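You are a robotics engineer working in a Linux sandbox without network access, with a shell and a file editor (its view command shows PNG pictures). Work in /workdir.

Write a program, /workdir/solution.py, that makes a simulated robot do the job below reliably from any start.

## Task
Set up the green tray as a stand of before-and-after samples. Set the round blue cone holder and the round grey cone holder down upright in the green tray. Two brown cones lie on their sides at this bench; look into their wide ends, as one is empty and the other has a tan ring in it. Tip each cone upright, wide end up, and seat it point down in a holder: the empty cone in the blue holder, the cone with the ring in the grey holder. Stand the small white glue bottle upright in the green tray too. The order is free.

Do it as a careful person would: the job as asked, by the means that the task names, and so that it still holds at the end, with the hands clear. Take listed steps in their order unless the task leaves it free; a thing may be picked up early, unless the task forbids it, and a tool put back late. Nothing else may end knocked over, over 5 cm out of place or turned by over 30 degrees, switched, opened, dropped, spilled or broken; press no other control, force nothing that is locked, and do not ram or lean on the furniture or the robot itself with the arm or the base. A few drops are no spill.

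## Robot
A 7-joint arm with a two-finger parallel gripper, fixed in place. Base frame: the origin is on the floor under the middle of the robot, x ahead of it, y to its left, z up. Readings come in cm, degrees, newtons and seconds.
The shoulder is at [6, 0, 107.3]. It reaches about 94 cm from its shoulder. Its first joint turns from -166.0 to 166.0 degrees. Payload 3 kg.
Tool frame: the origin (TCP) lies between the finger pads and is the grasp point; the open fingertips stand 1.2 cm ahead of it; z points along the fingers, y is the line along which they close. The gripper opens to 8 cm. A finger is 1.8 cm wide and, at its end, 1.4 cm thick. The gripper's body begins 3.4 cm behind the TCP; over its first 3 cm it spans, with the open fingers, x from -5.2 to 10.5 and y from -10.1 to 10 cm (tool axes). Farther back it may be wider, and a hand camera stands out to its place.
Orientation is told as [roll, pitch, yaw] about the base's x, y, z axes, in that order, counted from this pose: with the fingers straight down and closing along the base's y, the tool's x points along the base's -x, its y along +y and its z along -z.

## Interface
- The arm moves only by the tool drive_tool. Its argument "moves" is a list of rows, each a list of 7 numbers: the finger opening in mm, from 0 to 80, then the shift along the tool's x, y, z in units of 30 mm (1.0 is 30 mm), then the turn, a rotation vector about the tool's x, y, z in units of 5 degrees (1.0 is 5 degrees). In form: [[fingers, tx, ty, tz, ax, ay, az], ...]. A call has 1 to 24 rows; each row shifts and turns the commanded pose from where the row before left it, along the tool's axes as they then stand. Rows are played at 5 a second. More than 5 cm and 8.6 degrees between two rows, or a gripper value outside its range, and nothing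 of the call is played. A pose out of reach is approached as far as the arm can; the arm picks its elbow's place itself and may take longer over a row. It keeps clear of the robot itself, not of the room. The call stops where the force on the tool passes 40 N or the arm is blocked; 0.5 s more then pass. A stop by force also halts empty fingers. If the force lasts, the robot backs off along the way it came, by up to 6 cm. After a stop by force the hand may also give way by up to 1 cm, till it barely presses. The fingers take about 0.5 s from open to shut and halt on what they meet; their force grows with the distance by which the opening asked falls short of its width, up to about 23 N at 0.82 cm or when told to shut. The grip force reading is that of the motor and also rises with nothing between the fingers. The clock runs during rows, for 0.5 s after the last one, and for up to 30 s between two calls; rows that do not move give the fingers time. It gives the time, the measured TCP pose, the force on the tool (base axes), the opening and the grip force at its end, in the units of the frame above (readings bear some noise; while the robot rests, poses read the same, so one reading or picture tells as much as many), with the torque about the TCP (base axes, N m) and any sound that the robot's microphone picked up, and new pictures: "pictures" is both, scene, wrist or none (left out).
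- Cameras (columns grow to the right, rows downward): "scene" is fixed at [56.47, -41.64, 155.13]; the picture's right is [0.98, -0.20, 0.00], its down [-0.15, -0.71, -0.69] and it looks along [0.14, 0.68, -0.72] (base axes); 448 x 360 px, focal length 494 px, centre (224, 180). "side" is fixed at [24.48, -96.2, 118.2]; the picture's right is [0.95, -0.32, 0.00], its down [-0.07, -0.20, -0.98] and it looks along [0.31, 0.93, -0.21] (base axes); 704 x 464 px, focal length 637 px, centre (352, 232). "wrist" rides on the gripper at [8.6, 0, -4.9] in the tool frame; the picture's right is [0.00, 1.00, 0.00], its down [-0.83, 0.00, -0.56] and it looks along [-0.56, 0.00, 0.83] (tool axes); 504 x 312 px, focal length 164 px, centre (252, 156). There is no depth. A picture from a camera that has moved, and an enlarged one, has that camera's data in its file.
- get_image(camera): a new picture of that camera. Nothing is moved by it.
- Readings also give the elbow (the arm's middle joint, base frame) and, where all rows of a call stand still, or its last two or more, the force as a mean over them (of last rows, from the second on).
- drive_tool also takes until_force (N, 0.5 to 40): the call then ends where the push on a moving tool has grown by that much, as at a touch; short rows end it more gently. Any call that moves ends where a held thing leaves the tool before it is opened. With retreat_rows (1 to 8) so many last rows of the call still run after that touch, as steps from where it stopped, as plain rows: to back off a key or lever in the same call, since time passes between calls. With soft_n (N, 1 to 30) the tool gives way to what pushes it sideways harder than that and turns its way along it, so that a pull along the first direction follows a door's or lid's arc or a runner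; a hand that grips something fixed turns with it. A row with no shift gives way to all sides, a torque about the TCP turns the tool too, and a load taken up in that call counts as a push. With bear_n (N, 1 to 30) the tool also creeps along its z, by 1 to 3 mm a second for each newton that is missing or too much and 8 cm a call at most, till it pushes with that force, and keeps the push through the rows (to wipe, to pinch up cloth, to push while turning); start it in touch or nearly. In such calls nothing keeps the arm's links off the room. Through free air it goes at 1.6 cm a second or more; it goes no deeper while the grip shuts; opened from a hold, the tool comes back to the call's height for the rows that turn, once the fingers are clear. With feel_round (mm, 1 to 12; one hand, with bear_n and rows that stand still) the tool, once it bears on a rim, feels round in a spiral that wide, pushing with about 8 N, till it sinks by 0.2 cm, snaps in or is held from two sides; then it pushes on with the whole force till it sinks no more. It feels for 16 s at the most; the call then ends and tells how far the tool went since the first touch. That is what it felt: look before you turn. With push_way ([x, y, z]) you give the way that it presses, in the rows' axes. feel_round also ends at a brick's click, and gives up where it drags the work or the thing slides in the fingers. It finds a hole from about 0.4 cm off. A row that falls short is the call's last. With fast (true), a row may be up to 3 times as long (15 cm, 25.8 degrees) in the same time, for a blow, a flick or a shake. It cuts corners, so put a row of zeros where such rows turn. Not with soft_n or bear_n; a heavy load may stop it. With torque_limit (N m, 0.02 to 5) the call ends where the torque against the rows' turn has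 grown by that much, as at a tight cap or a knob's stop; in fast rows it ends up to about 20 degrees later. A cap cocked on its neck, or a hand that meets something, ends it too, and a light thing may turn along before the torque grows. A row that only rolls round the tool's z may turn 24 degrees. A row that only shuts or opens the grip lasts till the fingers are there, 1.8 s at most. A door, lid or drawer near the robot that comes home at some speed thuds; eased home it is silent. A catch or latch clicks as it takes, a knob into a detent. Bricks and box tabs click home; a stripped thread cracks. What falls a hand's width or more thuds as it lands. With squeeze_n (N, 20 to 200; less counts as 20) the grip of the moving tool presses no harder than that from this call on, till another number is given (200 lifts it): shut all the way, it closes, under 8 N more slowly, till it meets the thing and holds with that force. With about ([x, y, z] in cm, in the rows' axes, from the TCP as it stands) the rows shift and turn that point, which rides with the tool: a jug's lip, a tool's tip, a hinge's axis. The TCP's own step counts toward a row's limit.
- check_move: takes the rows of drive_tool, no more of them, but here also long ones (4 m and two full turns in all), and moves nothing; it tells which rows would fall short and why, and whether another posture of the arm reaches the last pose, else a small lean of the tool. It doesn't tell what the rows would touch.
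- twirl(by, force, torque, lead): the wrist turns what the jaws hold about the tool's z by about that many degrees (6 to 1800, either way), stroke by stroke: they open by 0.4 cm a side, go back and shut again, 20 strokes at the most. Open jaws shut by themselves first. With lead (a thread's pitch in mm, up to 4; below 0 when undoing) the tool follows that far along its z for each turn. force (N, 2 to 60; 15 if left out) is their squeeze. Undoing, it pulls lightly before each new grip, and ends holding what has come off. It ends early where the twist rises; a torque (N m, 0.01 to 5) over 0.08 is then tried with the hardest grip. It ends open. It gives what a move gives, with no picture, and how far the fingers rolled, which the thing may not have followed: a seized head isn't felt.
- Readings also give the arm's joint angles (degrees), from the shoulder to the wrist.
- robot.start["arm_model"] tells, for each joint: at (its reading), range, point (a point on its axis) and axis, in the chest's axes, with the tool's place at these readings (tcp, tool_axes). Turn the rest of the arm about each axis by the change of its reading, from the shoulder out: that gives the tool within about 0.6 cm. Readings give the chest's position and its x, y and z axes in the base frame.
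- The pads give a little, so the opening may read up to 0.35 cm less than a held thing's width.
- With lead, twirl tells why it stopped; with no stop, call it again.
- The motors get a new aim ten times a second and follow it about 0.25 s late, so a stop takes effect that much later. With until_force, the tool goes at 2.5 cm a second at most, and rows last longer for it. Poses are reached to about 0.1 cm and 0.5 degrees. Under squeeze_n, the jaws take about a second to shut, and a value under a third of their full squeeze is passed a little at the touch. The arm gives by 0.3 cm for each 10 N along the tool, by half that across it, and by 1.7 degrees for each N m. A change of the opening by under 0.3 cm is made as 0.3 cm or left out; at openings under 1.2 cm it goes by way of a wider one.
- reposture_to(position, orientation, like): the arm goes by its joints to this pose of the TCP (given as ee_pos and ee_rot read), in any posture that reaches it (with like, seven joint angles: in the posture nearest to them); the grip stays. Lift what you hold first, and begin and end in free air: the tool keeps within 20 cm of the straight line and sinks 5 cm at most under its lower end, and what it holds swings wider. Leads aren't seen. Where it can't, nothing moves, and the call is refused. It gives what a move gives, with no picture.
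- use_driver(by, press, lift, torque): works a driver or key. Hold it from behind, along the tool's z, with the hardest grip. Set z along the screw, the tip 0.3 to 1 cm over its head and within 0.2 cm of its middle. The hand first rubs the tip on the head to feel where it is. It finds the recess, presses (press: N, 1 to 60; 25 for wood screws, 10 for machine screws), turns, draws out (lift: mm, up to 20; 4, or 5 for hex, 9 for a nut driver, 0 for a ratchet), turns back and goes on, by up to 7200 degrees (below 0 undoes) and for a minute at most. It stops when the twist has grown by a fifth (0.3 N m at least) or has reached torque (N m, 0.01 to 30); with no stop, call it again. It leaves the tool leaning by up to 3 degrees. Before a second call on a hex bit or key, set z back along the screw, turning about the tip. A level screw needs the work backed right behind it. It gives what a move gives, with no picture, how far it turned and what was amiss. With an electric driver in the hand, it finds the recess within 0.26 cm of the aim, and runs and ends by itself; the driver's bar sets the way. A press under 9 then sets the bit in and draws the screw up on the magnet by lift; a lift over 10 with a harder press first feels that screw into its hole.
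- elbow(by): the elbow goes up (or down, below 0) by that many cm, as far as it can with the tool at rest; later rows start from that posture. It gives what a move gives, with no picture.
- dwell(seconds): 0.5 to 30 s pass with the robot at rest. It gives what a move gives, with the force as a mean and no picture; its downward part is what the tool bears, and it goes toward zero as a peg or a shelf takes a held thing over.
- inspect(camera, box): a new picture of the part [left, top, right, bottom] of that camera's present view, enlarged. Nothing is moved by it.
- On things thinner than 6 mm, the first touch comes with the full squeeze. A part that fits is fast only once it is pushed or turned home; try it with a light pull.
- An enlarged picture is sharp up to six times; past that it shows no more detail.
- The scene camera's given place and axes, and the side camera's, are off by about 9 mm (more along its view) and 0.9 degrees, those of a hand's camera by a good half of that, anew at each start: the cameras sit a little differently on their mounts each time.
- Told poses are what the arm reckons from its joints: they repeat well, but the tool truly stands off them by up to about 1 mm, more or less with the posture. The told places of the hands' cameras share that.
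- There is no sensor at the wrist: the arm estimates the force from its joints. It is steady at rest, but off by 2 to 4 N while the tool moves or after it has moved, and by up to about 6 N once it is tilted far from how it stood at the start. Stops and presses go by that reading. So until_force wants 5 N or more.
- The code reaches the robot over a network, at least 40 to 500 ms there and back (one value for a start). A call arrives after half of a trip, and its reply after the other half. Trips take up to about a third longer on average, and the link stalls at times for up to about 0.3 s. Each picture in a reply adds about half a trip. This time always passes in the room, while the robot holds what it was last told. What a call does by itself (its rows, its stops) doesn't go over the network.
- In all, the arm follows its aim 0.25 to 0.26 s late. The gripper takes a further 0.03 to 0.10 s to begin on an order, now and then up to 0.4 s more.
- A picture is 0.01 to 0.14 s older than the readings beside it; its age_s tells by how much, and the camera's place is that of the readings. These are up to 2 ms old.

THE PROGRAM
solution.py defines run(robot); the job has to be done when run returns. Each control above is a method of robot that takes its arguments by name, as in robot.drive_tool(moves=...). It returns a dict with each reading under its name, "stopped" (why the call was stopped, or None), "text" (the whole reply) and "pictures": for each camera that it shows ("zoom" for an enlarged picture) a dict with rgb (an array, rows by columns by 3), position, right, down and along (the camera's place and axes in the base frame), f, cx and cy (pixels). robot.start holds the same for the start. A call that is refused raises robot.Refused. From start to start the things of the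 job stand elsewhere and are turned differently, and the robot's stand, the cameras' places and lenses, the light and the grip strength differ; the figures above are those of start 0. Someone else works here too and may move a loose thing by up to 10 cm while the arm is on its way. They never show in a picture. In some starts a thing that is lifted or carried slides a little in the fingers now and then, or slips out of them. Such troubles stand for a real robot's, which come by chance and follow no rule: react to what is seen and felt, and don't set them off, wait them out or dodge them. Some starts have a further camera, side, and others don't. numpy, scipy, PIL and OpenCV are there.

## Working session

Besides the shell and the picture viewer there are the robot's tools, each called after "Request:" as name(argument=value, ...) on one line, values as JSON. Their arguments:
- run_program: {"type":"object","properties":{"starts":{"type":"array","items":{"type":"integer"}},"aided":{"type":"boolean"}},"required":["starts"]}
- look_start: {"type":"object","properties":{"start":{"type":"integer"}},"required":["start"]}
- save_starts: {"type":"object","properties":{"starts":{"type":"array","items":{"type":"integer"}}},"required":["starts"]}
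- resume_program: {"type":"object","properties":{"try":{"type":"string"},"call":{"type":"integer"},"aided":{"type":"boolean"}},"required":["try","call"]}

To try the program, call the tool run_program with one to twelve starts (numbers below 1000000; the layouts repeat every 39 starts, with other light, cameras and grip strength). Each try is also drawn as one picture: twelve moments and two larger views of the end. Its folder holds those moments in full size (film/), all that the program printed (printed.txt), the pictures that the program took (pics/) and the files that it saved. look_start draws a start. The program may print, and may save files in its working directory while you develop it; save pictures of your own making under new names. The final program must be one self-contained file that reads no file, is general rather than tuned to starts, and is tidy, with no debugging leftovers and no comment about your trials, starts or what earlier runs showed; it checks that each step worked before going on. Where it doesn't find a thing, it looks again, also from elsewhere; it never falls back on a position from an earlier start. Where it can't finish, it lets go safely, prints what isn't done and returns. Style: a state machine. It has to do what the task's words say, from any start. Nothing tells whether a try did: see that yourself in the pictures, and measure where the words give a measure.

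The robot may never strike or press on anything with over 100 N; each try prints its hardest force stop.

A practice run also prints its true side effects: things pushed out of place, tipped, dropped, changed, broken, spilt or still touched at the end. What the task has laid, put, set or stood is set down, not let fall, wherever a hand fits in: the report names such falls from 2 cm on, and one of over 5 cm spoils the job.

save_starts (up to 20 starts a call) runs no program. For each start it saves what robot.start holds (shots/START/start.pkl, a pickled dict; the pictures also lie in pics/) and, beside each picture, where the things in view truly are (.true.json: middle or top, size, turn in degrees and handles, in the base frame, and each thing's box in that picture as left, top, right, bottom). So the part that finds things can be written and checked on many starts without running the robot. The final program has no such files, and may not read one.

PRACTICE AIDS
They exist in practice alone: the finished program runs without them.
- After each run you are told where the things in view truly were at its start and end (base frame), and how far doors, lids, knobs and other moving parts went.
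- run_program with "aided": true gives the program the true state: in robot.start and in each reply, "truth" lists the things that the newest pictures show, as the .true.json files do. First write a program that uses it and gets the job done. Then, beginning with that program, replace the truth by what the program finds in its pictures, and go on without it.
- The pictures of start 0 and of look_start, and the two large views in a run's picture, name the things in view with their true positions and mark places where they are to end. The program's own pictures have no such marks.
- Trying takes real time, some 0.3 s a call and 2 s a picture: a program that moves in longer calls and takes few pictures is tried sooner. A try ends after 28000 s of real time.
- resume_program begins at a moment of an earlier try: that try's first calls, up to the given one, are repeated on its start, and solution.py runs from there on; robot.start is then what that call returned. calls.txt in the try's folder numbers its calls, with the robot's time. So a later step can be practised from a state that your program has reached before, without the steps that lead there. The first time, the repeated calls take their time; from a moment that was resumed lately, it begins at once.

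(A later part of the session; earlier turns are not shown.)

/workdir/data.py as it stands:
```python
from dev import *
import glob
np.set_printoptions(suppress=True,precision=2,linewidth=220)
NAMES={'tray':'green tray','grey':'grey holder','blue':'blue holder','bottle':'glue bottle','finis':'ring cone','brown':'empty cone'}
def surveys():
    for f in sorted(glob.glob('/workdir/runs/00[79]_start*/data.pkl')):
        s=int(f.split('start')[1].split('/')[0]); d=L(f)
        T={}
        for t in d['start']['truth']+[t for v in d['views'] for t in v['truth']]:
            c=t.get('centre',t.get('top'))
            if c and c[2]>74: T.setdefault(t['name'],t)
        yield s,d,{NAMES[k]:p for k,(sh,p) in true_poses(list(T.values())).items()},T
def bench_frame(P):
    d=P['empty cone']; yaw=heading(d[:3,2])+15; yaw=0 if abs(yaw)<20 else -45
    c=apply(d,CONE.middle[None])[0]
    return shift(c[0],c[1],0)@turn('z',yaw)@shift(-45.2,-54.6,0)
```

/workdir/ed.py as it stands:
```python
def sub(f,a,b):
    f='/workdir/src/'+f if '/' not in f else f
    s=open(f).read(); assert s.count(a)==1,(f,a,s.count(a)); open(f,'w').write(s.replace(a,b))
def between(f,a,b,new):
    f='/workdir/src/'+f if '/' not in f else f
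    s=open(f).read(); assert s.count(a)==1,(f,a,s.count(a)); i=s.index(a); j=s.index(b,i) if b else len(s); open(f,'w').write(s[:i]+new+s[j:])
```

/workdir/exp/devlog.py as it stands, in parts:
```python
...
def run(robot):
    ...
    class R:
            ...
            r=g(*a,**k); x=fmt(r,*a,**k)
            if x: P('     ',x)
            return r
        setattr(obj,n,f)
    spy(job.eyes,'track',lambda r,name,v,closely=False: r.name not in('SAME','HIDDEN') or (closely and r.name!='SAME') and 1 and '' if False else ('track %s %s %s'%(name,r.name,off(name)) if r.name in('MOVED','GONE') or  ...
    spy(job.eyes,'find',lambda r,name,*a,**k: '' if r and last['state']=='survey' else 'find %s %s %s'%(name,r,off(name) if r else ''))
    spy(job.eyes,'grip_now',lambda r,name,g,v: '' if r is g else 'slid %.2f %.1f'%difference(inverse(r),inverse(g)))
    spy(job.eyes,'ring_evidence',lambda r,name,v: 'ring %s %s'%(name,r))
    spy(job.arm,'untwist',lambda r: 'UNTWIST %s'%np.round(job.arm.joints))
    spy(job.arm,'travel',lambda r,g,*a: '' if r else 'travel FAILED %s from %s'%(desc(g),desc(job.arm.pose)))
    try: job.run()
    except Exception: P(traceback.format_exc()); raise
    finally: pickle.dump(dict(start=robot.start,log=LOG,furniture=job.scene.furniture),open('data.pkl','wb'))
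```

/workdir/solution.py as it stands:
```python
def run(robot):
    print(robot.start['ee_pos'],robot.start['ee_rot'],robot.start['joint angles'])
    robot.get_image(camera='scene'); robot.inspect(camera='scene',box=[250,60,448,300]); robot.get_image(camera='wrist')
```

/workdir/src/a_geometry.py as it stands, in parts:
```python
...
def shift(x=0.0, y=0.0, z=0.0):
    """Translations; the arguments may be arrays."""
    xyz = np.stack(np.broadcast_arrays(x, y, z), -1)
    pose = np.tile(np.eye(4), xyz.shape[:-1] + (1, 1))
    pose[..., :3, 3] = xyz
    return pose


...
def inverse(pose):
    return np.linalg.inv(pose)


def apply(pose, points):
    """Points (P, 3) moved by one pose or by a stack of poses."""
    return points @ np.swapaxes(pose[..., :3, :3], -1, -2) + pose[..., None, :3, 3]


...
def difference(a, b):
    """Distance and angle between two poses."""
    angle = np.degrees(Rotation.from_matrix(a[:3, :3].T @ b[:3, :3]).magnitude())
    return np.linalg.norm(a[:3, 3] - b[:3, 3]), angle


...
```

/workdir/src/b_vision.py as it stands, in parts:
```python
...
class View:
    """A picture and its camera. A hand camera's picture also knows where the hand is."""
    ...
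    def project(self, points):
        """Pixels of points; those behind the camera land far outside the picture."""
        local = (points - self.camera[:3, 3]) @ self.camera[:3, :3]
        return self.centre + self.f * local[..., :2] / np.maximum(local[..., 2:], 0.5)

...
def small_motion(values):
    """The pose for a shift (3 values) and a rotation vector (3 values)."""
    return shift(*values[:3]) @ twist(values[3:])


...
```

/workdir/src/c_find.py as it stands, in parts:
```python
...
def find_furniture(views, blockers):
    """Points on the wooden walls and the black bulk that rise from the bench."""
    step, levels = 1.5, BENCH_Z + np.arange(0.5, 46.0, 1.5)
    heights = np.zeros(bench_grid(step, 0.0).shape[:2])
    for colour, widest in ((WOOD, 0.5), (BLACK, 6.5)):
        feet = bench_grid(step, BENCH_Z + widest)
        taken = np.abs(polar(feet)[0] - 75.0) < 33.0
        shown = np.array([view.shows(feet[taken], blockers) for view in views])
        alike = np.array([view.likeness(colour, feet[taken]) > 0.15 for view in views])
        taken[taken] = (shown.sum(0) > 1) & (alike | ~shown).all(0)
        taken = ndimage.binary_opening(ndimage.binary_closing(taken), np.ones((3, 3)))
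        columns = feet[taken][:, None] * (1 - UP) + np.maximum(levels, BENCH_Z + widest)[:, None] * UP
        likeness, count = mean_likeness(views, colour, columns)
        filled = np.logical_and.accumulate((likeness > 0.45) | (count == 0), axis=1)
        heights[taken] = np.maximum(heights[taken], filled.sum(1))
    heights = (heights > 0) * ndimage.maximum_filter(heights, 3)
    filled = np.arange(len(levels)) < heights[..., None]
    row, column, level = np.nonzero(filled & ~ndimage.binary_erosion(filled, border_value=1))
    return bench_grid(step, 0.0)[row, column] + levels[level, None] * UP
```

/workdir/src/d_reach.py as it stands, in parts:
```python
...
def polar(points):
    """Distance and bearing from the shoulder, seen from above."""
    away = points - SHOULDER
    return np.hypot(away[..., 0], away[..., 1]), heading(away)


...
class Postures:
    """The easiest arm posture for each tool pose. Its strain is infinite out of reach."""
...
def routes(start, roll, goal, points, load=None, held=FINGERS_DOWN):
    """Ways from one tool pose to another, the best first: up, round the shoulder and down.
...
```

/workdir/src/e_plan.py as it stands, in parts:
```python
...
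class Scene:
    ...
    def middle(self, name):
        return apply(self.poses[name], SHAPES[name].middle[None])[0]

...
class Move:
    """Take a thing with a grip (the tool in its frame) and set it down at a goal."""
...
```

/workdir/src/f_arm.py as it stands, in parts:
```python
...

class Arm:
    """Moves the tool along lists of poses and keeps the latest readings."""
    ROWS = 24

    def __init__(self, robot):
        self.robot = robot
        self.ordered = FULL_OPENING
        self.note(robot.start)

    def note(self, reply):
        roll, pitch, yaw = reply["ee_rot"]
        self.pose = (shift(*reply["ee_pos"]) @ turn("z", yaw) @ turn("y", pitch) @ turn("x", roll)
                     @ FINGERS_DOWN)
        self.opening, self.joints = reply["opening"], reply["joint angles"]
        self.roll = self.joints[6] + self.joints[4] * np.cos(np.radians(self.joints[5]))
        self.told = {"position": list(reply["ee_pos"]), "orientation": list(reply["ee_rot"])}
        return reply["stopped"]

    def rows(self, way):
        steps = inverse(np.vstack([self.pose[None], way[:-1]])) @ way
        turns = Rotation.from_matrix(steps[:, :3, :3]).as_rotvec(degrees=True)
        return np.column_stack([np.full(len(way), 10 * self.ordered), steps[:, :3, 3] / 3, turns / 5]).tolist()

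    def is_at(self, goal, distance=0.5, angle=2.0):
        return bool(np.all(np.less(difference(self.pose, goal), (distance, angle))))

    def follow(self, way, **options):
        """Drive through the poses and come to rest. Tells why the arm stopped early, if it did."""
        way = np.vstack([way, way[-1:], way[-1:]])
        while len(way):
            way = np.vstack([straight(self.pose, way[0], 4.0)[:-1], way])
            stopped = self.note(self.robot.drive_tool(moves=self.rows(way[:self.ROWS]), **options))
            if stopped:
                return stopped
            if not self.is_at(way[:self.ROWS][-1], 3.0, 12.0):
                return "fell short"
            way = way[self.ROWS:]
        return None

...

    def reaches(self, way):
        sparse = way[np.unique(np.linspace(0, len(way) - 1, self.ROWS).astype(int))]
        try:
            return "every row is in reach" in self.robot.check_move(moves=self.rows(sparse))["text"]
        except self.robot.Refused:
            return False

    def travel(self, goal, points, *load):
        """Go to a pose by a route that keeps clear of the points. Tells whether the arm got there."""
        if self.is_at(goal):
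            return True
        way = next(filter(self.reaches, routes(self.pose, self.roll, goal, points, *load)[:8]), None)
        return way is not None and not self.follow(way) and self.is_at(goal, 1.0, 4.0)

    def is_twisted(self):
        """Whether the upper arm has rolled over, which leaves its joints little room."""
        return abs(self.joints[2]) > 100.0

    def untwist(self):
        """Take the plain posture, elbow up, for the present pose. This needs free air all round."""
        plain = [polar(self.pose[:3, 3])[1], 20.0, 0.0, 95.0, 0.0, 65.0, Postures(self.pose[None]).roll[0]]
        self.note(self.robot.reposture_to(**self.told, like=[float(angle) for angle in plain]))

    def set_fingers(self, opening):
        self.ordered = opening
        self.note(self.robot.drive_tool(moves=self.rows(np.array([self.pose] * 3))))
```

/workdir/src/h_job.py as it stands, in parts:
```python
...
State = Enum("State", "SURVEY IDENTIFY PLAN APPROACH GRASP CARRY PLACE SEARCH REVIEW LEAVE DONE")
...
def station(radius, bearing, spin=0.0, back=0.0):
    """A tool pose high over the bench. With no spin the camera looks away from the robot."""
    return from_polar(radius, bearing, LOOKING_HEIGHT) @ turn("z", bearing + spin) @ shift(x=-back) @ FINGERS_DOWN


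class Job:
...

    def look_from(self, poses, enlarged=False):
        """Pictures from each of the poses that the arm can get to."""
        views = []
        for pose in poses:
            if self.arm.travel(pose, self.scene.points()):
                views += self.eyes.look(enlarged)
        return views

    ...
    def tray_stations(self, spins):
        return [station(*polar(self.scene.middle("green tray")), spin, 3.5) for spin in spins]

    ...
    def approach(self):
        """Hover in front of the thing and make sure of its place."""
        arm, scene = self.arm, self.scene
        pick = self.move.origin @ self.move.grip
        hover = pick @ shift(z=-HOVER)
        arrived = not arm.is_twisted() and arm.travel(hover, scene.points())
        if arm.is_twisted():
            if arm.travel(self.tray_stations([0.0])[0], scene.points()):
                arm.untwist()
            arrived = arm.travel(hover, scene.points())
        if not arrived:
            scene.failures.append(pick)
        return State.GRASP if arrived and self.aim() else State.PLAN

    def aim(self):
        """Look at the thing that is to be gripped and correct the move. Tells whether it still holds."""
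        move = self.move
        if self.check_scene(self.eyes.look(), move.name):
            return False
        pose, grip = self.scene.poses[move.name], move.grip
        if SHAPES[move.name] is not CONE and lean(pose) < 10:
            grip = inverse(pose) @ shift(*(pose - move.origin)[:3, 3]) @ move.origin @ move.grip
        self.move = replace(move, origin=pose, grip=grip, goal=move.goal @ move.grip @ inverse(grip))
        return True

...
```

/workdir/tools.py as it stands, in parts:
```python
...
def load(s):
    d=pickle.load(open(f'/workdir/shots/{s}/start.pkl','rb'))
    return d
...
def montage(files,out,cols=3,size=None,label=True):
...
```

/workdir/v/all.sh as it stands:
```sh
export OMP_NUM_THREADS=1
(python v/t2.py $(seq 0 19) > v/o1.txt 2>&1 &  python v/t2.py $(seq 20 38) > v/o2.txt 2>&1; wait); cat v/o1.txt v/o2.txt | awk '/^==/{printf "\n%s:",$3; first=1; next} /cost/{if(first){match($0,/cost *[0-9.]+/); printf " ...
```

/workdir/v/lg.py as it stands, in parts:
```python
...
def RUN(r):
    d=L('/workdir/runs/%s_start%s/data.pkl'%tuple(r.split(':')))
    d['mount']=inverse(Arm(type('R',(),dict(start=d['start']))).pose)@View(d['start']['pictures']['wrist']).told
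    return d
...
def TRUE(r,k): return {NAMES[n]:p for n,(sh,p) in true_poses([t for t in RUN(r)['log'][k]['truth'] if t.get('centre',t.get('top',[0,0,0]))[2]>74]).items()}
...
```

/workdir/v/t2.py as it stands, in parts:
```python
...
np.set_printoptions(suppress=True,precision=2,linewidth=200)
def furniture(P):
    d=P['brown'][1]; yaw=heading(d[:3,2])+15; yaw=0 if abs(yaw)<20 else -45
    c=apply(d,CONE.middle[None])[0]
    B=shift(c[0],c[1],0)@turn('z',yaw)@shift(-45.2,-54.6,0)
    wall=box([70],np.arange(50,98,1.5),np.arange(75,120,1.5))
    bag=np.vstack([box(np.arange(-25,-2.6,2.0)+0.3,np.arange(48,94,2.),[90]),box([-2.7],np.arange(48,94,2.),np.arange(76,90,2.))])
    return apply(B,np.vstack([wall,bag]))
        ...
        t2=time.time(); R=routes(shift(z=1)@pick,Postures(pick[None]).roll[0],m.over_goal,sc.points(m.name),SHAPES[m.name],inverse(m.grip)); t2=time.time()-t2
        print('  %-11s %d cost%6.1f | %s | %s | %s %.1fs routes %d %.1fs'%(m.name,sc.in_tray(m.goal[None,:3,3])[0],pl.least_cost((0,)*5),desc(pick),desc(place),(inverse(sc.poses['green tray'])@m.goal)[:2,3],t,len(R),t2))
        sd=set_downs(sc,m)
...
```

```bash
cd /workdir/v; export OMP_NUM_THREADS=1 OPENBLAS_NUM_THREADS=1; cat > f2.py <<'E'
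from lg import *
import json
r='013:9'; d=RUN(r); T={}
for j in range(7): T.update(TRUE(r,j))
B=inverse(bench_frame(T))
j=json.load(open('/workdir/runs/014_start9/pics/112_wrist.json')); print(j)
for r in ['013:%d'%s for s in (0,1,5,9,10,11,12,13,14,15)]:
    d=RUN(r); T={}
    for k in range(7): T.update(TRUE(r,k))
    B=inverse(bench_frame(T)); P=apply(B,d['furniture']); W=P[P[:,0]>55]
    F=W[W[:,1]<W[:,1].min()+4]
    print(r,'wall x %.1f..%.1f y %.1f..%.1f ztop %.0f'%(W[:,0].min(),W[:,0].max(),W[:,1].min(),W[:,1].max(),W[:,2].max()),' front x %.1f..%.1f ztop %.0f'%(F[:,0].min(),F[:,0].max(),F[:,2].max()),'bottle',apply(B,T['glue bottle'][None,:3,3])[0])
E
python f2.py
```

```text
{'position': [76.96, -2.21, 97.29], 'right': [0.9982, 0.0587, -0.0083], 'down': [0.059, -0.9971, 0.0472], 'along': [-0.0056, -0.0476, -0.9989], 'f': 164.1, 'cx': 252.0, 'cy': 156.0, 'age_s': 0.036}
013:0 wall x 68.9..84.8 y 54.5..81.0 ztop 120  front x 68.9..74.2 ztop 120 bottle [61.75 74.26 75.  ]
013:1 wall x 70.0..83.5 y 56.0..77.0 ztop 120  front x 70.0..74.5 ztop 120 bottle [50.5 74.1 75. ]
013:5 wall x 62.5..78.4 y 20.0..70.9 ztop 120  front x 62.5..65.7 ztop 92 bottle [60.54 56.93 75.  ]
013:9 wall x 69.0..85.9 y 54.4..80.9 ztop 120  front x 70.0..74.3 ztop 120 bottle [55.17 53.82 75.  ]
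013:10 wall x 56.5..83.5 y 15.5..77.0 ztop 120  front x 56.5..58.0 ztop 78 bottle [56.  67.5 75. ]
013:11 wall x 70.0..88.0 y 55.0..83.5 ztop 120  front x 70.0..74.5 ztop 120 bottle [56.3 74.7 75. ]
013:12 wall x 68.5..88.0 y 55.0..85.0 ztop 120  front x 68.5..74.5 ztop 120 bottle [58.2 52.8 75. ]
013:13 wall x 70.0..88.0 y 55.0..83.5 ztop 120  front x 70.0..74.5 ztop 120 bottle [57.3 61.1 75. ]
013:14 wall x 70.0..86.5 y 55.0..83.5 ztop 120  front x 70.0..74.5 ztop 120 bottle [57.2 52.2 75. ]
013:15 wall x 68.9..86.9 y 54.5..82.0 ztop 120  front x 68.9..75.3 ztop 104 bottle [60.97 58.91 75.  ]
```

```bash
cd /workdir/v; export OMP_NUM_THREADS=1 OPENBLAS_NUM_THREADS=1; cat > f3.py <<'E'
from lg import *
import json
r='013:9'; d=RUN(r); T={}
for j in range(7): T.update(TRUE(r,j))
B=bench_frame(T)
ims=[]
for f in ('112_wrist','111_zoom'):
    j=json.load(open('/workdir/runs/014_start9/pics/%s.json'%f)); j['rgb']=cv2.imread('/workdir/runs/014_start9/pics/%s.png'%f)[:,:,::-1]
    v=View(j)
    if 'wrist' in f: v.camera=v.told@small_motion(d['log'][7]['error'])
    im=cv2.resize(v.rgb[:,:,::-1],None,fx=2,fy=2,interpolation=cv2.INTER_CUBIC)
    for y,c in ((50,(255,0,0)),(52.5,(0,255,0)),(55,(0,0,255))):
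        P=v.project(apply(B,box([71],[y],np.arange(75,110,1.0))))
        for u in P: cv2.circle(im,tuple((u*2+0.5).astype(int)),1,c,-1)
    P=v.project(apply(B,box([71],np.arange(50,90.),[75])))
    for u in P: cv2.circle(im,tuple((u*2+0.5).astype(int)),1,(255,255,0),-1)
    ims.append(im)
montage(ims,'/workdir/pics/m.png',2)
E
python f3.py
```

```text
(no output)
```

View /workdir/pics/m.png

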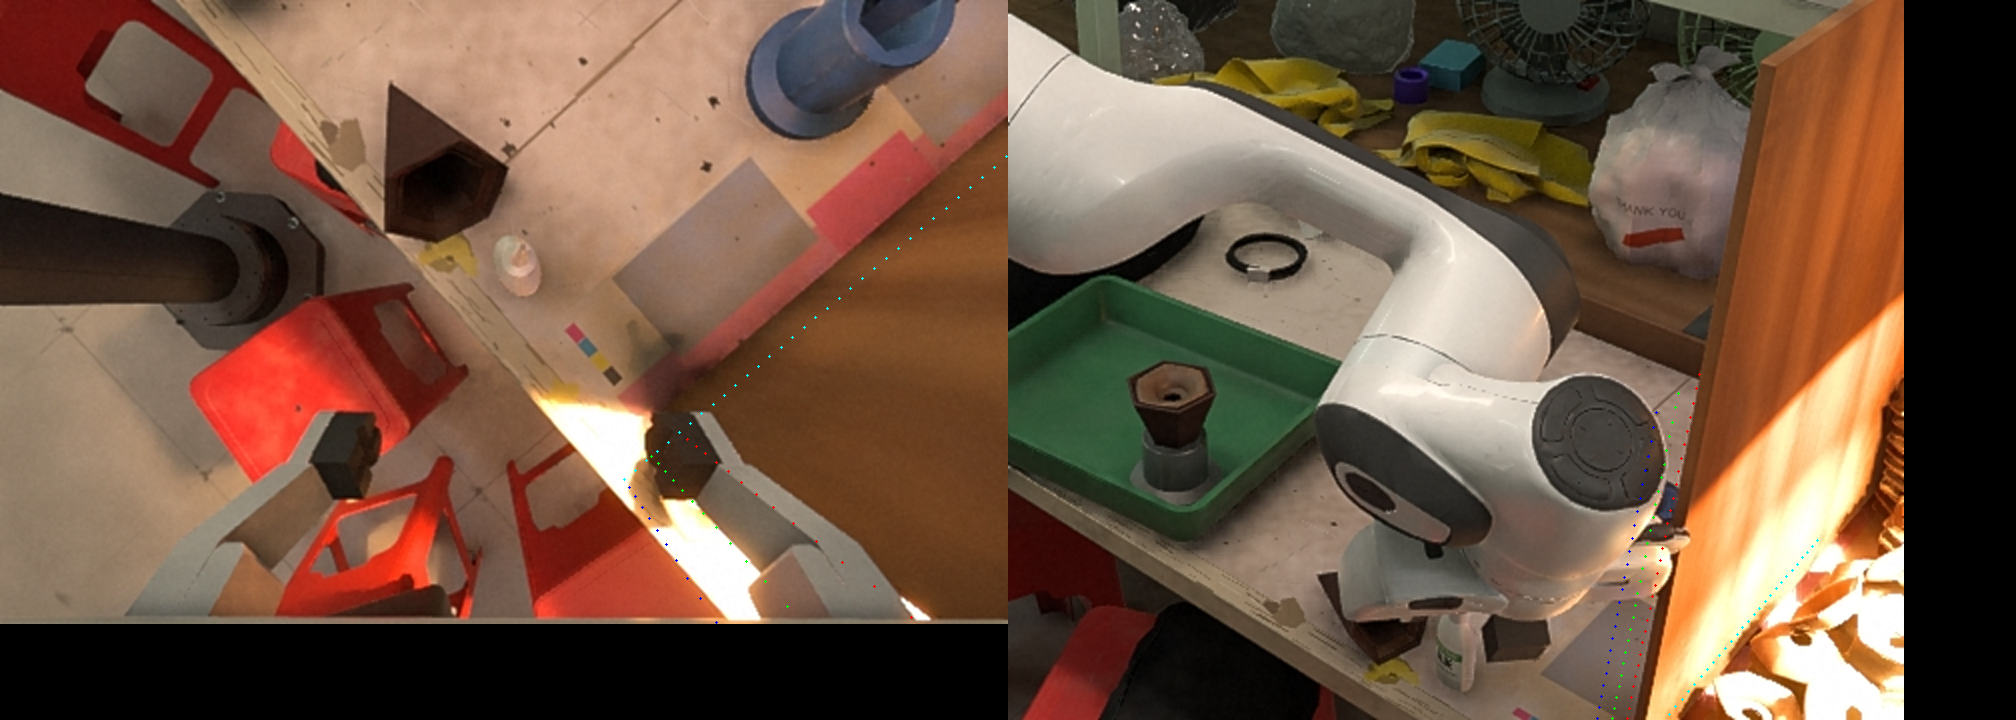

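```bash
cd /workdir; grep -n -A14 "ring cone final" runs/013_start10/dev.txt | cut -c1-260 | head -50; sed -n 80,96p runs/013_start10/calls.txt | cut -c1-200
```

```text
31:plan     -> APPROACH t=159 cpu=0.8 pic=25 ring cone final=1 | r76.1 a82 z79.8 tilt45 to-19 | r80.1 a89 z85.9 tilt32 to61
32-approach -> GRASP    t=163 cpu=0.2 pic=26 ring  err [-0.05  0.01 -0.05] yaw -0 tilt 71/71 op 8.00 q [103  42  -6 105  78 -22  90]
33-grasp    -> CARRY    t=172 cpu=0.2 pic=27 op 6.98
34-      slid 0.23 1.0
35-      travel FAILED r80.3 a89 z92.1 tilt31 to61 from r67.7 a79 z94.6 tilt33 to16
36-carry    -> CARRY    t=177 cpu=0.5 pic=28 ring  err [-0.08  0.09  0.17] yaw -1 tilt 70/71 op 6.98 q [ 57  43  31  78 162 -33 -60]
37-      check: would fall short: row 1, 2, 3, 4, 5, 6, 7, 8, 9, 10, 11, 12, 13, 14, 15, 16, 17, 18, 19, 20, 21, 22, 23, 24 (row 1: joint 5, 6 at its end (1 is at the shoulder); short by 0.7 cm and 6.0 degrees; another posture of the arm reaches the last pose)
38-      check: would fall short: row 6, 7, 8, 9, 10, 11, 12, 13, 14, 15, 16, 17, 18, 19, 20, 21, 22, 23, 24 (row 6: joint 5, 6 at its end (1 is at the shoulder); short by 1.6 cm and 13.0 degrees; another posture of the arm reaches the last pose)
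39-      check: would fall short: row 1, 2, 3, 4, 5, 6, 7, 8, 9, 10, 11, 12, 13, 14, 15, 16, 17, 18, 19, 20, 21, 22, 23, 24 (row 1: joint 5, 6 at its end (1 is at the shoulder); short by 0.7 cm and 6.0 degrees; another posture of the arm reaches the last pose)
40-      check: would fall short: row 5, 6, 7, 8, 9, 10, 11, 12, 13, 14, 15, 16, 17, 18, 19, 20, 21, 22, 23, 24 (row 5: joint 5, 6 at its end (1 is at the shoulder); short by 1.0 cm and 7.0 degrees; another posture of the arm reaches the last pose)
41-      check: would fall short: row 1, 2, 3, 4, 5, 6, 7, 8, 9, 10, 11, 12, 13, 14, 15, 16, 17, 18, 19, 20, 21, 22, 23, 24 (row 1: joint 5, 6 at its end (1 is at the shoulder); short by 0.9 cm and 6.0 degrees; another posture of the arm reaches the last pose)
42-      check: would fall short: row 1, 2, 3, 4, 5, 6, 7, 8, 9, 10, 11, 12, 13, 14, 15, 16, 17, 18, 19, 20, 21, 22, 23, 24 (row 1: joint 5, 6 at its end (1 is at the shoulder); short by 0.7 cm and 6.0 degrees; another posture of the arm reaches the last pose)
43-      check: would fall short: row 5, 6, 7, 8, 9, 10, 11, 12, 13, 14, 15, 16, 17, 18, 19, 20, 21, 22, 23, 24 (row 5: joint 5, 6 at its end (1 is at the shoulder); short by 1.1 cm and 8.0 degrees; another posture of the arm reaches the last pose)
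44-      check: would fall short: row 1, 2, 3, 4, 5, 6, 7, 8, 9, 10, 11, 12, 13, 14, 15, 16, 17, 18, 19, 20, 21, 22, 23, 24 (row 1: joint 5, 6 at its end (1 is at the shoulder); short by 2.0 cm and 0.0 degrees; another posture of the arm reaches the last pose)
45-      travel FAILED r80.3 a89 z92.1 tilt31 to61 from r67.7 a79 z94.6 tilt33 to16
80 163.2 s get_image
81 165.2 s drive_tool
82 165.3 s get_image
83 166.7 s drive_tool
84 169.5 s drive_tool
85 170.9 s drive_tool
86 172.5 s drive_tool
87 172.6 s get_image
88 173.2 s check_move
89 177.3 s drive_tool
90 177.4 s get_image
91 178.1 s check_move
92 178.2 s check_move
93 178.3 s check_move
94 178.4 s check_move
95 178.5 s check_move
96 178.6 s check_move
```

```bash
cd /workdir; grep -h -E "^(approach|carry|place) " runs/013_start*/dev.txt runs/012_start*/dev.txt | grep -o "q \[.*\]" | tr -d 'q[]' | python -c "
import sys,numpy as np
Q=np.array([list(map(float,l.split())) for l in sys.stdin]); np.set_printoptions(suppress=True,precision=0,linewidth=200)
print(Q.shape)
for p in (0,1,5,25,50,75,95,99,100): print(p,np.percentile(Q,p,axis=0))
print(Q[(Q[:,5]<10)|(abs(Q[:,4])>100)|(abs(Q[:,2])>80)])
"
```

```text
(504, 7)
0 [-155.  -80.  -66.   31. -131.  -33. -210.]
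1 [-140.  -62.  -50.   43. -111.  -29. -189.]
5 [ -42.    7.  -27.   56.  -64.  -23. -158.]
25 [   9.   35.   -2.   74.  -22.   10. -100.]
50 [ 33.  48.  16.  87.   9.  46. -38.]
75 [ 59.  59.  38. 107.  34.  71.  21.]
95 [ 91.  72.  73. 136.  81.  96.  79.]
99 [134.  84. 147. 154. 143. 105.  98.]
100 [159.  86. 164. 163. 162. 119. 116.]
[[   2.    4.   30.  156.   23.  -12.  -19.]
 [ -18.    5.   44.  156.    3.  -12.   -8.]
 [ -34.   -6.   44.  147. -112.  -15.   97.]
 [ -34.   -6.   44.  147. -112.  -15.   97.]
 [ -29.   63.   46.   79. -111.   26.   79.]
 [ -27.   62.   43.   85. -128.   26.  100.]
 [ -27.   62.   43.   85. -128.   26.  100.]
 [ -39.   48.   52.  109. -131.   32.  108.]
 [ -48.   62.   60.  103. -106.   27. -121.]
 [  68.   53.  -17.   80.  -64.   -4. -102.]
 [  76.   53.  -23.   87.  -34.   -8. -126.]
 [  72.   56.  -20.   84.  -35.   -7. -127.]
 [  47.   73.   48.   43.  108.  -31. -147.]
 [  67.   53.  -13.   86.  -23.  -10. -147.]
 [  57.   56.   -1.   91.  -35.  -20. -156.]
 [  60.   57.   -3.   94.  -27.  -29. -162.]
 [  60.   56.   -4.   94.  -27.  -29. -162.]
 [  32.   48.   32.  117.    1.  -33. -209.]
 [  52.   38.   10.  106.    0.    6. -192.]
 [  76.   43.    6.  111.  -14.   -9. -177.]
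 [  76.   43.    6.  110.  -14.   -8. -177.]
 [  71.   26.   10.  127.  -17.   -6. -174.]
 [  91.   39.    5.  117.   65.  -18.  -44.]
 [  89.   40.    7.  118.   64.  -20.  -43.]
 [  98.   23.    2.  130.   79.  -18.  -52.]
 [ 128.   26.  -39.  128.   41.    3.  -13.]
 [ 128.   25.  -38.  129.   36.    2.  -19.]
 [ 140.   31.  -50.  128.   39.    6.   -8.]
 [ 140.   31.  -50.  128.   39.    6.   -7.]
 [ 129.   26.  -39.  129.   38.    2.  -20.]
 [ 142.   33.  -53.  128.   38.    8.   -4.]
 [ 134.   28.  -45.  128.   38.    4.  -12.]
 [ 134.   28.  -45.  128.   38.    4.  -12.]
 [ 159.   23.  -66.  140.   34.    4.   -7.]
 [ 103.   42.   -6.  105.   78.  -22.   90.]
 [  57.   43.   31.   78.  162.  -33.  -60.]
 [  57.   43.   31.   78.  162.  -33.  -60.]
 [  43.   38.   45.  100.  143.  -23.  -43.]
 [  43.   38.   45.  100.  143.  -23.  -43.]
 [  43.   38.   45.  100.  143.  -23.  -43.]
 [  43.   38.   45.  100.  143.  -23.  -43.]
 [  43.   38.   45.  100.  143.  -23.  -43.]
 [  43.   38.   45.  100.  143.  -23.  -43.]
 [  43.   38.   45.  100.  143.  -23.  -43.]
 [  43.   38.   45.  100.  143.  -23.  -43.]
 [  43.   38.   45.  100.  143.  -23.  -43.]
 [  43.   38.   45.  100.  143.  -23.  -43.]
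 [  43.   38.   45.  100.  143.  -23.  -43.]
 [  43.   38.   45.  100.  143.  -23.  -43.]
 [  43.   38.   45.  100.  143.  -23.  -43.]
 [  43.   38.   45.  100.  143.  -23.  -43.]
 [  43.   38.   45.  100.  143.  -23.  -43.]
 [  43.   38.   45.  100.  143.  -23.  -43.]
 [  43.   38.   45.  100.  143.  -23.  -43.]
 [  90.   12.    1.  143.   14.   -7.  -11.]
 [  94.   12.   -2.  143.   14.   -8.  -10.]
 [ 110.    0.  -27.  153.  -29.   -6.   26.]
 [  62.   50.   -6.   84.    2.    6.    6.]
 [  66.   49.   -8.   99.    3.   -6.    9.]
 [  66.   49.   -8.   99.    3.   -7.    9.]
 [  70.   32.  -11.  119.    4.  -10.    9.]
 [  65.   32.  -20.  116.  -26.    4. -131.]
 [  75.   40.   18.  100.   66.  -19.  -66.]
 [  61.   41.   32.  105.   53.  -19.  -65.]
 [  74.   40.   19.  101.   66.  -19.  -65.]
 [  72.   40.   21.  102.   64.  -20.  -64.]
 [  57.   31.   36.  124.   47.  -30.  -48.]
 [  88.   13.   -4.  142.    2.   -7.    0.]
 [ 118.   15.  -32.  143.    6.   -7.    1.]
 [ 128.    1.  -52.  146.  -70.    1.   64.]
 [  55.   52.    8.   81.  -56.    8. -127.]
 [  64.   54.  -11.   87.  -65.   -6. -109.]
 [  66.   55.  -14.   87.  -65.   -8. -106.]
 [  88.   43.  -38.  108.  -64.  -19. -100.]
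 [  64.   54.    5.   81.  -58.    3. -125.]
 [  60.   57.   -5.   86.  -60.  -14. -126.]
 [  59.   57.   -4.   86.  -61.  -13. -127.]
 [  74.   41.  -23.  110.  -56.  -24. -126.]
 [  94.   26.   -9.  133.   21.    9.  -17.]
 [  84.    9.    1.  148.   19.   -9.  -14.]
 [  84.    9.    2.  148.   18.  -10.  -14.]
 [  75.   -4.   11.  159.   16.   -7.  -11.]
 [ -20.   38.   18.  108.  -10.    6. -189.]
 [  14.   37.   16.  127.  -26.  -12. -183.]
 [  16.   37.   15.  127.  -25.  -13. -182.]
 [  -6.   22.   32.  140.  -34.   -9. -177.]
 [  36.   60.  -31.   86.   19.   -6. -161.]
 [  32.   40.   13.  101.   55.  -16.  -54.]
 [  31.   40.   14.  101.   55.  -16.  -54.]
 [  10.   33.   37.  122.   44.  -28.  -49.]
 [  44.   40.  -11.  115.  -37.   -8. -137.]
 [  43.   40.  -11.  115.  -38.   -8. -137.]
 [  45.   23.  -13.  130.  -42.   -6. -136.]
 [  31.   54.  -22.   84.  -23.    4. -130.]
 [  56.   16.  -11.  136.   48.   -4.  -38.]
 [  53.   16.   -8.  136.   48.   -4.  -40.]
 [  61.    3.  -17.  149.   37.   -6.  -29.]
 [   7.   52.   -2.   81.  -40.    6. -134.]
 [  -9.    5.   44.  154.   38.  -13.  -32.]
 [  -9.    5.   44.  154.   38.  -13.  -32.]
 [  14.  -10.    1.  163.  -51.   -8.   42.]
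 [-155.  -55.  154.   87.  -22.   -7.   47.]
 [-142.  -62.  150.   75.  133.    6. -103.]
 [-140.  -62.  148.   76.  134.    8. -102.]
 [-120.  -50.  130.  104.  142.   18. -106.]
 [-120.  -50.  130.  104.  142.   18. -106.]
 [-122.  -56.  130.   95.   37.   23. -158.]
 [ -98.  -71.  115.   88.   48.   92.  -36.]
 [ -98.  -71.  115.   88.   48.   93.  -36.]
 [-108.  -69.  114.   68.   45.  105.  -30.]
 [-148.  -54.  164.   85.   46.   -1. -206.]
 [-153.  -80.  157.   48.   39.   13. -193.]
 [-148.  -54.  164.   84.   47.    1. -210.]
 [-128.  -70.  124.   74.   80.   35.  -36.]
 [  72.   34.    8.  121.  -29.    6.   27.]
 [  72.   34.    8.  121.  -29.    6.   27.]
 [  71.   18.    7.  131.  -40.    0.   35.]
 [  62.   20.   15.  127.  -68.    2.   59.]
 [  48.   22.   28.  128.  -64.    3.   48.]
 [  33.   18.   -1.  133.   -3.   -3.    4.]
 [  33.   18.   -2.  133.   -3.   -3.    4.]
 [  35.    7.   -4.  144.   -4.   -3.    4.]
 [  22.   53.  -20.   83.   13.    9.   10.]
 [  24.   48.  -12.  100.    8.   -6.    0.]
 [  24.   48.  -12.  100.    8.   -6.    0.]
 [  30.   31.  -16.  119.    9.   -7.    0.]
 [  16.   42.   28.  106.   33.  -18.  -48.]
 [  33.   40.    8.  107.   29.  -20.  -31.]
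 [  16.   41.   27.  106.   30.  -16.  -46.]
 [  12.   43.   33.  103.   45.  -16.  -66.]
 [  33.   15.   -4.  138.  -17.   -6.   17.]
 [  14.   26.   17.  122.  -17.    0.    2.]
 [  29.   16.   -3.  136.  -37.   -5.   33.]
 [  11.   29.   16.  122.  -36.  -11.   12.]
 [  56.   30.   16.  115.  -21.    5.    9.]
 [  63.   29.    9.  115.  -22.    5.   17.]
 [  60.   17.   12.  128.  -21.    4.   16.]
 [  22.   56.  -24.   83.  -44.   -9. -116.]]
```

```bash
cd /workdir; ls exp; cat > exp/resume.py <<'E'


# ======== development: begin from a logged moment
import pickle as _pk
_init = Job.__init__
def _resume(self, robot):
    d = _pk.load(open('/workdir/runs/%s/data.pkl' % RESUME[0], 'rb')); e = d['log'][RESUME[1]]
    start = robot.start
    robot.start = d['start']; _init(self, robot); robot.start = start
    o = robot.dwell(seconds=0.5); self.arm.note(o)
    self.scene.poses = dict(e['poses']); self.scene.furniture = d['furniture']; self.eyes.error = e['error']
    self.move = e['move'] and Move(**e['move']); self.holding = RESUME[2] == 'CARRY'
    if self.holding: self.arm.ordered = 0.0
    first = next(x for x in d['log'] if x['state'] == 'identify')['poses']
    self.scene.bench = np.vstack([apply(pose, SHAPES[n].corners[SHAPES[n].corners[:, 2] == 0])[:, :2] for n, pose in first.items()])
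    b = polar(self.scene.middle("green tray"))[1]
    self.stations = [station(62.0, b - o) for o in (19.0, 38.0, 55.0, -19.0, -38.0)]
Job.__init__ = _resume
Job.survey = lambda self: State[RESUME[2]]
E
cat > mkr.sh <<'E'
cd /workdir
(cat src/[a-z]_*.py; echo; echo "RESUME=('$1',$2,'$3')"; cat exp/resume.py $4 exp/devlog.py) > solution.py
E
cat > exp/x1.py <<'E'

_follow=Arm.follow
def follow(self,way,**o):
    if len(way)>8:
        for name,w in (('dense24',way[:24]),('every2',way[1::2][:24]),('sparse',way[np.unique(np.linspace(0,len(way)-1,24).astype(int))])):
            print(len(way),name,self.robot.check_move(moves=self.rows(w))['text'][:300].replace('\n',' '))
        for k in range(0,len(way),3):
            r=self.robot.drive_tool(moves=self.rows(way[k:k+3])); self.note(r); print(k,np.round(self.joints).astype(int),r['stopped'],'%.1f %.1f'%difference(self.pose,way[k:k+3][-1]), Postures(way[k:k+3][-1:]).roll)
        raise SystemExit
    return _follow(self,way,**o)
Arm.follow=follow
E
bash mkr.sh 013_start10 27 CARRY exp/x1.py
```

```text
aided1.py
base.py
cal.py
devlog.py
e1.py
e2.py
e3.py
e4.py
e5.py
```

Request:
resume_program(try="013_start10", call=87, aided=true)

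```text
start 10: the program ran to its end; ended at 193 s after 30 calls; force stops 0; side effects: smeared cone is still touched; pack tray is still touched; picture: runs/015_start10/film.png
truly, at the start (base frame, cm): cone holder middle [42.8, 72.2, 77.6], turned 80.0 degrees; green packing tray top [11.9, 72.4, 75.4], turned 180.0 degrees; cone holder middle [33.0, 61.0, 77.6], turned 0.0 degrees; brown cone middle [45.2, 59.6, 76.8], turned 75.0 degrees; blue cone holder top [42.8, 72.2, 75.5], turned 80.0 degrees; finished cone middle [17.4, 79.7, 77.2], turned -5.0 degrees; grey cone holder top [33.0, 61.0, 75.5], turned 0.0 degrees; glue bottle middle [56.0, 72.5, 80.4], turned -173.0 degrees; black backpack middle [-14.2, 79.6, 82.5], turned 0.0 degrees; drill quill middle [-42.0, 68.0, 102.0], slid to -0.0 (shut 0.0, open 4.6); backpack strap middle [-11.2, 53.6, 67.6]; drill feed lever middle [-35.3, 73.7, 111.5], turned to -0.0 degrees (shut 0.0, open 75.0); drill chuck middle [-42.0, 68.0, 95.0], turned to 0.0 degrees (shut 0.0, open 360.0); backpack strap middle [-19.7, 53.5, 64.6]; green packing tray middle [11.9, 72.4, 77.5], turned 180.0 degrees; drill cable middle [-17.8, 60.1, 58.5]
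truly, at the end (base frame, cm): cone holder middle [42.8, 72.2, 77.6], turned 80.0 degrees; green packing tray top [11.9, 72.4, 75.4], turned 180.0 degrees; cone holder middle [6.3, 80.6, 78.0], turned -30.0 degrees; brown cone middle [45.2, 59.6, 76.8], turned 75.0 degrees; blue cone holder top [42.8, 72.2, 75.5], turned 80.0 degrees; finished cone middle [16.7, 70.1, 77.9], turned 36.0 degrees; grey cone holder top [6.3, 80.6, 75.9], turned -30.0 degrees; glue bottle middle [56.0, 72.5, 80.4], turned -173.0 degrees; green packing tray middle [11.9, 72.4, 77.5], turned 180.0 degrees; tied cable coil middle [4.0, 96.5, 75.8], turned -60.0 degrees; black pouch middle [26.5, 62.0, 48.7], turned 24.0 degrees; black backpack middle [-14.2, 79.6, 82.5], turned 0.0 degrees; backpack strap middle [-11.2, 53.6, 67.6]; drill cable middle [-17.8, 60.1, 58.5]; backpack strap middle [-19.7, 53.5, 64.6]
truly, parts that move: drill quill slides from 0 (shut) to 46 (open) mm: -0 at the start, -0 to -0 on the way, -0 at the end; drill feed lever turns from 0 (shut) to 75 (open) degrees: -0 at the start, -0 to -0 on the way, -0 at the end; drill chuck turns from 0 (shut) to 360 (open) degrees: 0 at the start, 0 to 0 on the way, 0 at the end
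52 dense24 would fall short: row 16, 17, 18, 19, 20, 21, 22, 23, 24 (row 16: joint 5, 6 at its end (1 is at the shoulder); short by 0.7 cm and 5.0 degrees; another posture of the arm reaches the last pose)
52 every2 would fall short: row 8, 9, 10, 11, 12, 13, 14, 15, 16, 17, 18, 19, 20, 21, 22, 23, 24 (row 8: joint 5, 6 at its end (1 is at the shoulder); short by 0.7 cm and 5.0 degrees; another posture of the arm reaches the last pose)
52 sparse every row is in reach
0 [ 84  56  15  66 114 -33  33] None 0.1 0.0 [-134.05]
3 [101  41  -9  88 125 -21  38] None 0.1 0.0 [-122.56]
6 [114  32 -23 107 120 -10  44] None 0.0 0.4 [95.76]
9 [ 60  34  34  99 122 -22   4] None 0.2 0.3 [95.76]
12 [ 56  43  31  77 163 -33 -60] None 0.2 0.3 [84.27]
15 [ 56  43  31  77 163 -33 -60] None 2.2 17.9 [72.78]
The robot refused a call: row 1 steps farther than a row can; nothing moved
15 dense24 every row is in reach
15 every2 every row is in reach
15 sparse every row is in reach
0 [ 56  45  31  79 161 -30 -59] None 0.0 0.1 [84.27]
3 [ 54  48  35  80 152 -28 -52] None 0.1 0.1 [78.53]
6 [ 54  51  36  82 145 -25 -47] None 0.1 0.1 [90.02]
9 [ 55  53  35  82 144 -23 -46] None 0.1 0.1 [95.76]
12 [ 54  57  37  79 142 -24 -46] None 1.2 1.7 [95.76]
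```

```bash
cd /workdir; cat > /tmp/e.py <<'E'
import sys; sys.path.insert(0,'/workdir')
from ed import *
between('f_arm.py','    def reaches(self, way):','    def set_fingers','''    def reaches(self, way):
        """Whether the arm can follow the poses, going by their first stretch and by a sample of them all."""
        parts = [way[:self.ROWS]]
        if len(way) > self.ROWS:
            parts.append(way[np.linspace(0, len(way) - 1, self.ROWS).astype(int)])
        try:
            return all("every row is in reach" in self.robot.check_move(moves=self.rows(part))["text"]
                       for part in parts)
        except self.robot.Refused:
            return False

    def travel(self, goal, points, *load):
        """Go to a pose by a route that keeps clear of the points. Tells whether the arm got there.
        If a joint comes to its end on the way, the arm goes back the way it came."""
        if self.is_at(goal):
            return True
        start, way = self.pose, next(filter(self.reaches, routes(self.pose, self.roll, goal, points, *load)[:8]), None)
        if way is None:
            return False
        stopped = self.follow(way)
        if stopped == FELL_SHORT:
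            got_to = np.argmin([np.dot(difference(self.pose, pose), [1.0, 0.3]) for pose in way])
            self.follow(np.vstack([way[:got_to][::-1], start[None]]))
        return not stopped and self.is_at(goal, 1.0, 4.0)

    def is_twisted(self):
        """Whether the upper arm or the wrist has rolled over, which leaves the joints little room."""
        return abs(self.joints[2]) > 100.0 or (abs(self.joints[4]) > 100.0 and self.joints[5] < 10.0)

    def untwist(self, goal):
        """Go to a pose by the joints, and take the plain posture there. This needs free air all round."""
        plain = [polar(goal[:3, 3])[1], 20.0, 0.0, 95.0, 0.0, 65.0, Postures(goal[None]).roll[0]]
        angles = Rotation.from_matrix((goal @ inverse(FINGERS_DOWN))[:3, :3]).as_euler("xyz", degrees=True)
        self.note(self.robot.reposture_to(position=goal[:3, 3].tolist(), orientation=angles.tolist(),
                                          like=np.array(plain).tolist()))

''')
sub('f_arm.py','''        self.told = {"position": list(reply["ee_pos"]), "orientation": list(reply["ee_rot"])}
''','')
sub('f_arm.py','return "fell short"','return FELL_SHORT')
sub('f_arm.py','class Arm:','FELL_SHORT = "the arm fell short"\n\n\nclass Arm:')
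sub('h_job.py','''    def look_from(self, poses, enlarged=False):
        """Pictures from each of the poses that the arm can get to."""
        views = []
        for pose in poses:
            if self.arm.travel(pose, self.scene.points()):
''','''    def go(self, goal):
        """Travel with an empty hand. A twisted arm is first set right in the free air over the tray."""
        arm, points = self.arm, self.scene.points()
        if not arm.is_twisted() and arm.travel(goal, points):
            return True
        if not arm.is_twisted() or "green tray" not in self.scene.poses:
            return False
        over_tray = self.tray_stations([0.0])[0]
        arm.travel(over_tray, points)
        arm.untwist(over_tray)
        return arm.travel(goal, points)

    def look_from(self, poses, enlarged=False):
        """Pictures from each of the poses that the arm can get to."""
        views = []
        for pose in poses:
            if self.go(pose):
''')
between('h_job.py','        arm, scene = self.arm, self.scene\n        pick = self.move.origin @ self.move.grip\n        hover','    def aim(self)','''        pick = self.move.origin @ self.move.grip
        if not self.go(pick @ shift(z=-HOVER)):
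            self.scene.failures.append(pick)
            return State.PLAN
        return State.GRASP if self.aim() else State.PLAN

''')
sub('c_find.py','''    heights = (heights > 0) * ndimage.maximum_filter(heights, 3)
''','''    heights = ndimage.maximum_filter(heights, 3)
''')
sub('c_find.py','"""Points on the wooden walls and the black bulk that rise from the bench."""','"""Points round the wooden walls and the black bulk that rise from the bench, a cell wide of them."""')
E
python /tmp/e.py; sed -i "s/spy(job.arm,'untwist',lambda r:/spy(job.arm,'untwist',lambda r,g:/" exp/devlog.py; cat dev.py | head -20
python - <<'E'
s=open('/workdir/v/t2.py').read()
s=s.replace("wall=box([70],np.arange(50,98,1.5),np.arange(75,120,1.5))","wall=np.vstack([box([WX],np.arange(52.5,98,1.5),np.arange(75,120,1.5)),box(np.arange(WX,76,1.5),[52.5],np.arange(75,120,1.5))])")
s=s.replace("def furniture(P):","import os\nWX=float(os.environ.get('WX',68))\ndef furniture(P):")
s=s.replace("routes %d %.1fs'%(","routes %d %.1fs jump %s'%(").replace("t,len(R),t2))","t,len(R),t2,[int(np.abs(np.diff(Postures(w).roll,prepend=Postures(pick[None]).roll[0])).max()) for w in R[:8]]))")
open('/workdir/v/t2.py','w').write(s)
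E
time bash v/all.sh
```

```text
import glob, pickle, sys
for f in sorted(glob.glob('/workdir/src/[a-z]_*.py')):
    exec(compile(open(f).read(),f,'exec'))
from tools import montage, L
def mount_of(start):
    m=start['arm_model']; T=shift(*start['ee_pos']); T[:3,:3]=Rotation.from_matrix(np.array(m['tool_axes']).T).as_matrix()
    return inverse(T)@View(start['pictures']['wrist']).told
def true_poses(T):
    out={}
    for t in T:
        n=t['name']
        if n=='green packing tray':
            c=t.get('top',t.get('centre')); out['tray']=(TRAY,shift(c[0],c[1],75)@turn('z',t['yaw']))
        if n in('blue cone holder','grey cone holder'): out[n[:4]]=(HOLDER,shift(t['top'][0],t['top'][1],t['top'][2]-0.5)@turn('z',t['yaw']))
        if n=='glue bottle': out['bottle']=(BOTTLE,shift(*t['centre'])@turn('z',t['yaw'])@turn('x',t['tilt'])@shift(0,0,-5.4))
        if n in('brown cone','finished cone'): out[n[:5]]=(CONE,shift(*t['centre'])@turn('z',t['yaw'])@turn('x',t['tilt'])@shift(0,0,-4.95))
    return out
def draw(view,items,k=2):
    im=cv2.resize(view.rgb[:,:,::-1],None,fx=k,fy=k,interpolation=cv2.INTER_CUBIC)
    for it in items:

0: cost  16.9 grey ring glue* glue blue empty
1: cost  18.1 grey ring glue* glue blue empty
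2: cost   7.7 grey ring glue blue empty
3: cost   8.4 grey ring glue blue empty
4: cost  16.4 grey ring blue glue* glue empty
5: cost  14.4 grey ring glue blue* blue empty
6: cost  10.6 grey ring glue blue empty
7: cost  18.0 glue* glue grey ring blue empty
8: cost  21.5 grey ring glue  SETDOWN DIFFERS 0.0 45 blue* blue empty
9: cost  17.9 grey ring blue* blue empty glue
10: cost  12.0 grey ring glue blue empty
11: cost  10.2 grey ring glue blue empty
12: cost  10.2 grey ring glue blue empty
13: cost   9.9 grey ring glue blue empty
14: cost  16.9 grey ring glue blue* blue empty
15: cost  20.3 grey ring glue blue* blue empty
16: cost  14.3 grey ring glue blue empty
17: cost   9.8 grey ring glue blue empty
18: cost  17.8 grey ring blue* blue empty glue
19: cost  11.1 grey ring glue blue empty
20: cost   8.5 grey ring glue blue empty
21: cost  10.9 grey ring glue blue empty
22: cost  13.7 grey ring glue* glue blue empty
23: cost  19.0 glue grey ring blue* blue empty
24: cost  18.6 grey ring glue* glue blue empty
25: cost  16.5 grey ring glue* glue blue empty
26: cost  11.0 glue grey ring blue empty
27: cost  16.1 grey ring glue* glue blue empty
28: cost   7.4 grey ring glue blue empty
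29: cost  19.1 grey ring glue blue* blue empty
30: cost  10.5 grey ring glue blue empty
31: cost 112.2 grey ring blue* blue empty    none; undone ['glue bottle']
32: cost   9.3 grey ring glue blue empty
33: cost  12.2 grey ring glue blue empty
34: cost   9.0 grey ring glue blue empty
35: cost  19.2 grey ring glue* glue blue* blue empty
36: cost  17.8 grey ring glue blue* blue empty
37: cost  12.2 grey ring blue empty glue* glue
38: cost  18.3 grey ring glue blue* blue empty
real	3m12.640s
user	6m8.380s
sys	0m5.560s
```

```bash
cd /workdir; cat v/o1.txt v/o2.txt | grep -E "^==|jump" | awk '/^==/{l=$3;next} {j=$0; sub(/.*jump \[/,"",j); split(j,a,","); if (a[1]+0>50) print l, $0}' | sed -E 's/cost *[0-9.]+//; s/\| \[.*routes/ routes/; s/  +/ /g' | cut -c1-170; cat v/o1.txt v/o2.txt | grep -c jump
```

```text
8 glue bottle 1 | r80.8 tilt 40 to -16 st 0.6 q7 -111 | r62.2 tilt 40 to 30 st 1.7 q7 -169 routes 12 0.2s jump [247, 258, 252, 241, 252, 241, 275, 270]
10 ring cone 1 | r76.0 tilt 45 to -19 st 1.6 q7 -111 | r80.0 tilt 32 to 61 st 0.3 q7 -88 routes 3 0.1s jump [63, 281, 206]
27 ring cone 1 | r62.6 tilt 39 to -23 st 2.2 q7 -100 | r52.8 tilt 40 to 121 st 0.3 q7 -146 routes 9 0.2s jump [281, 281, 212, 293, 281, 281, 218, 293]
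216
```

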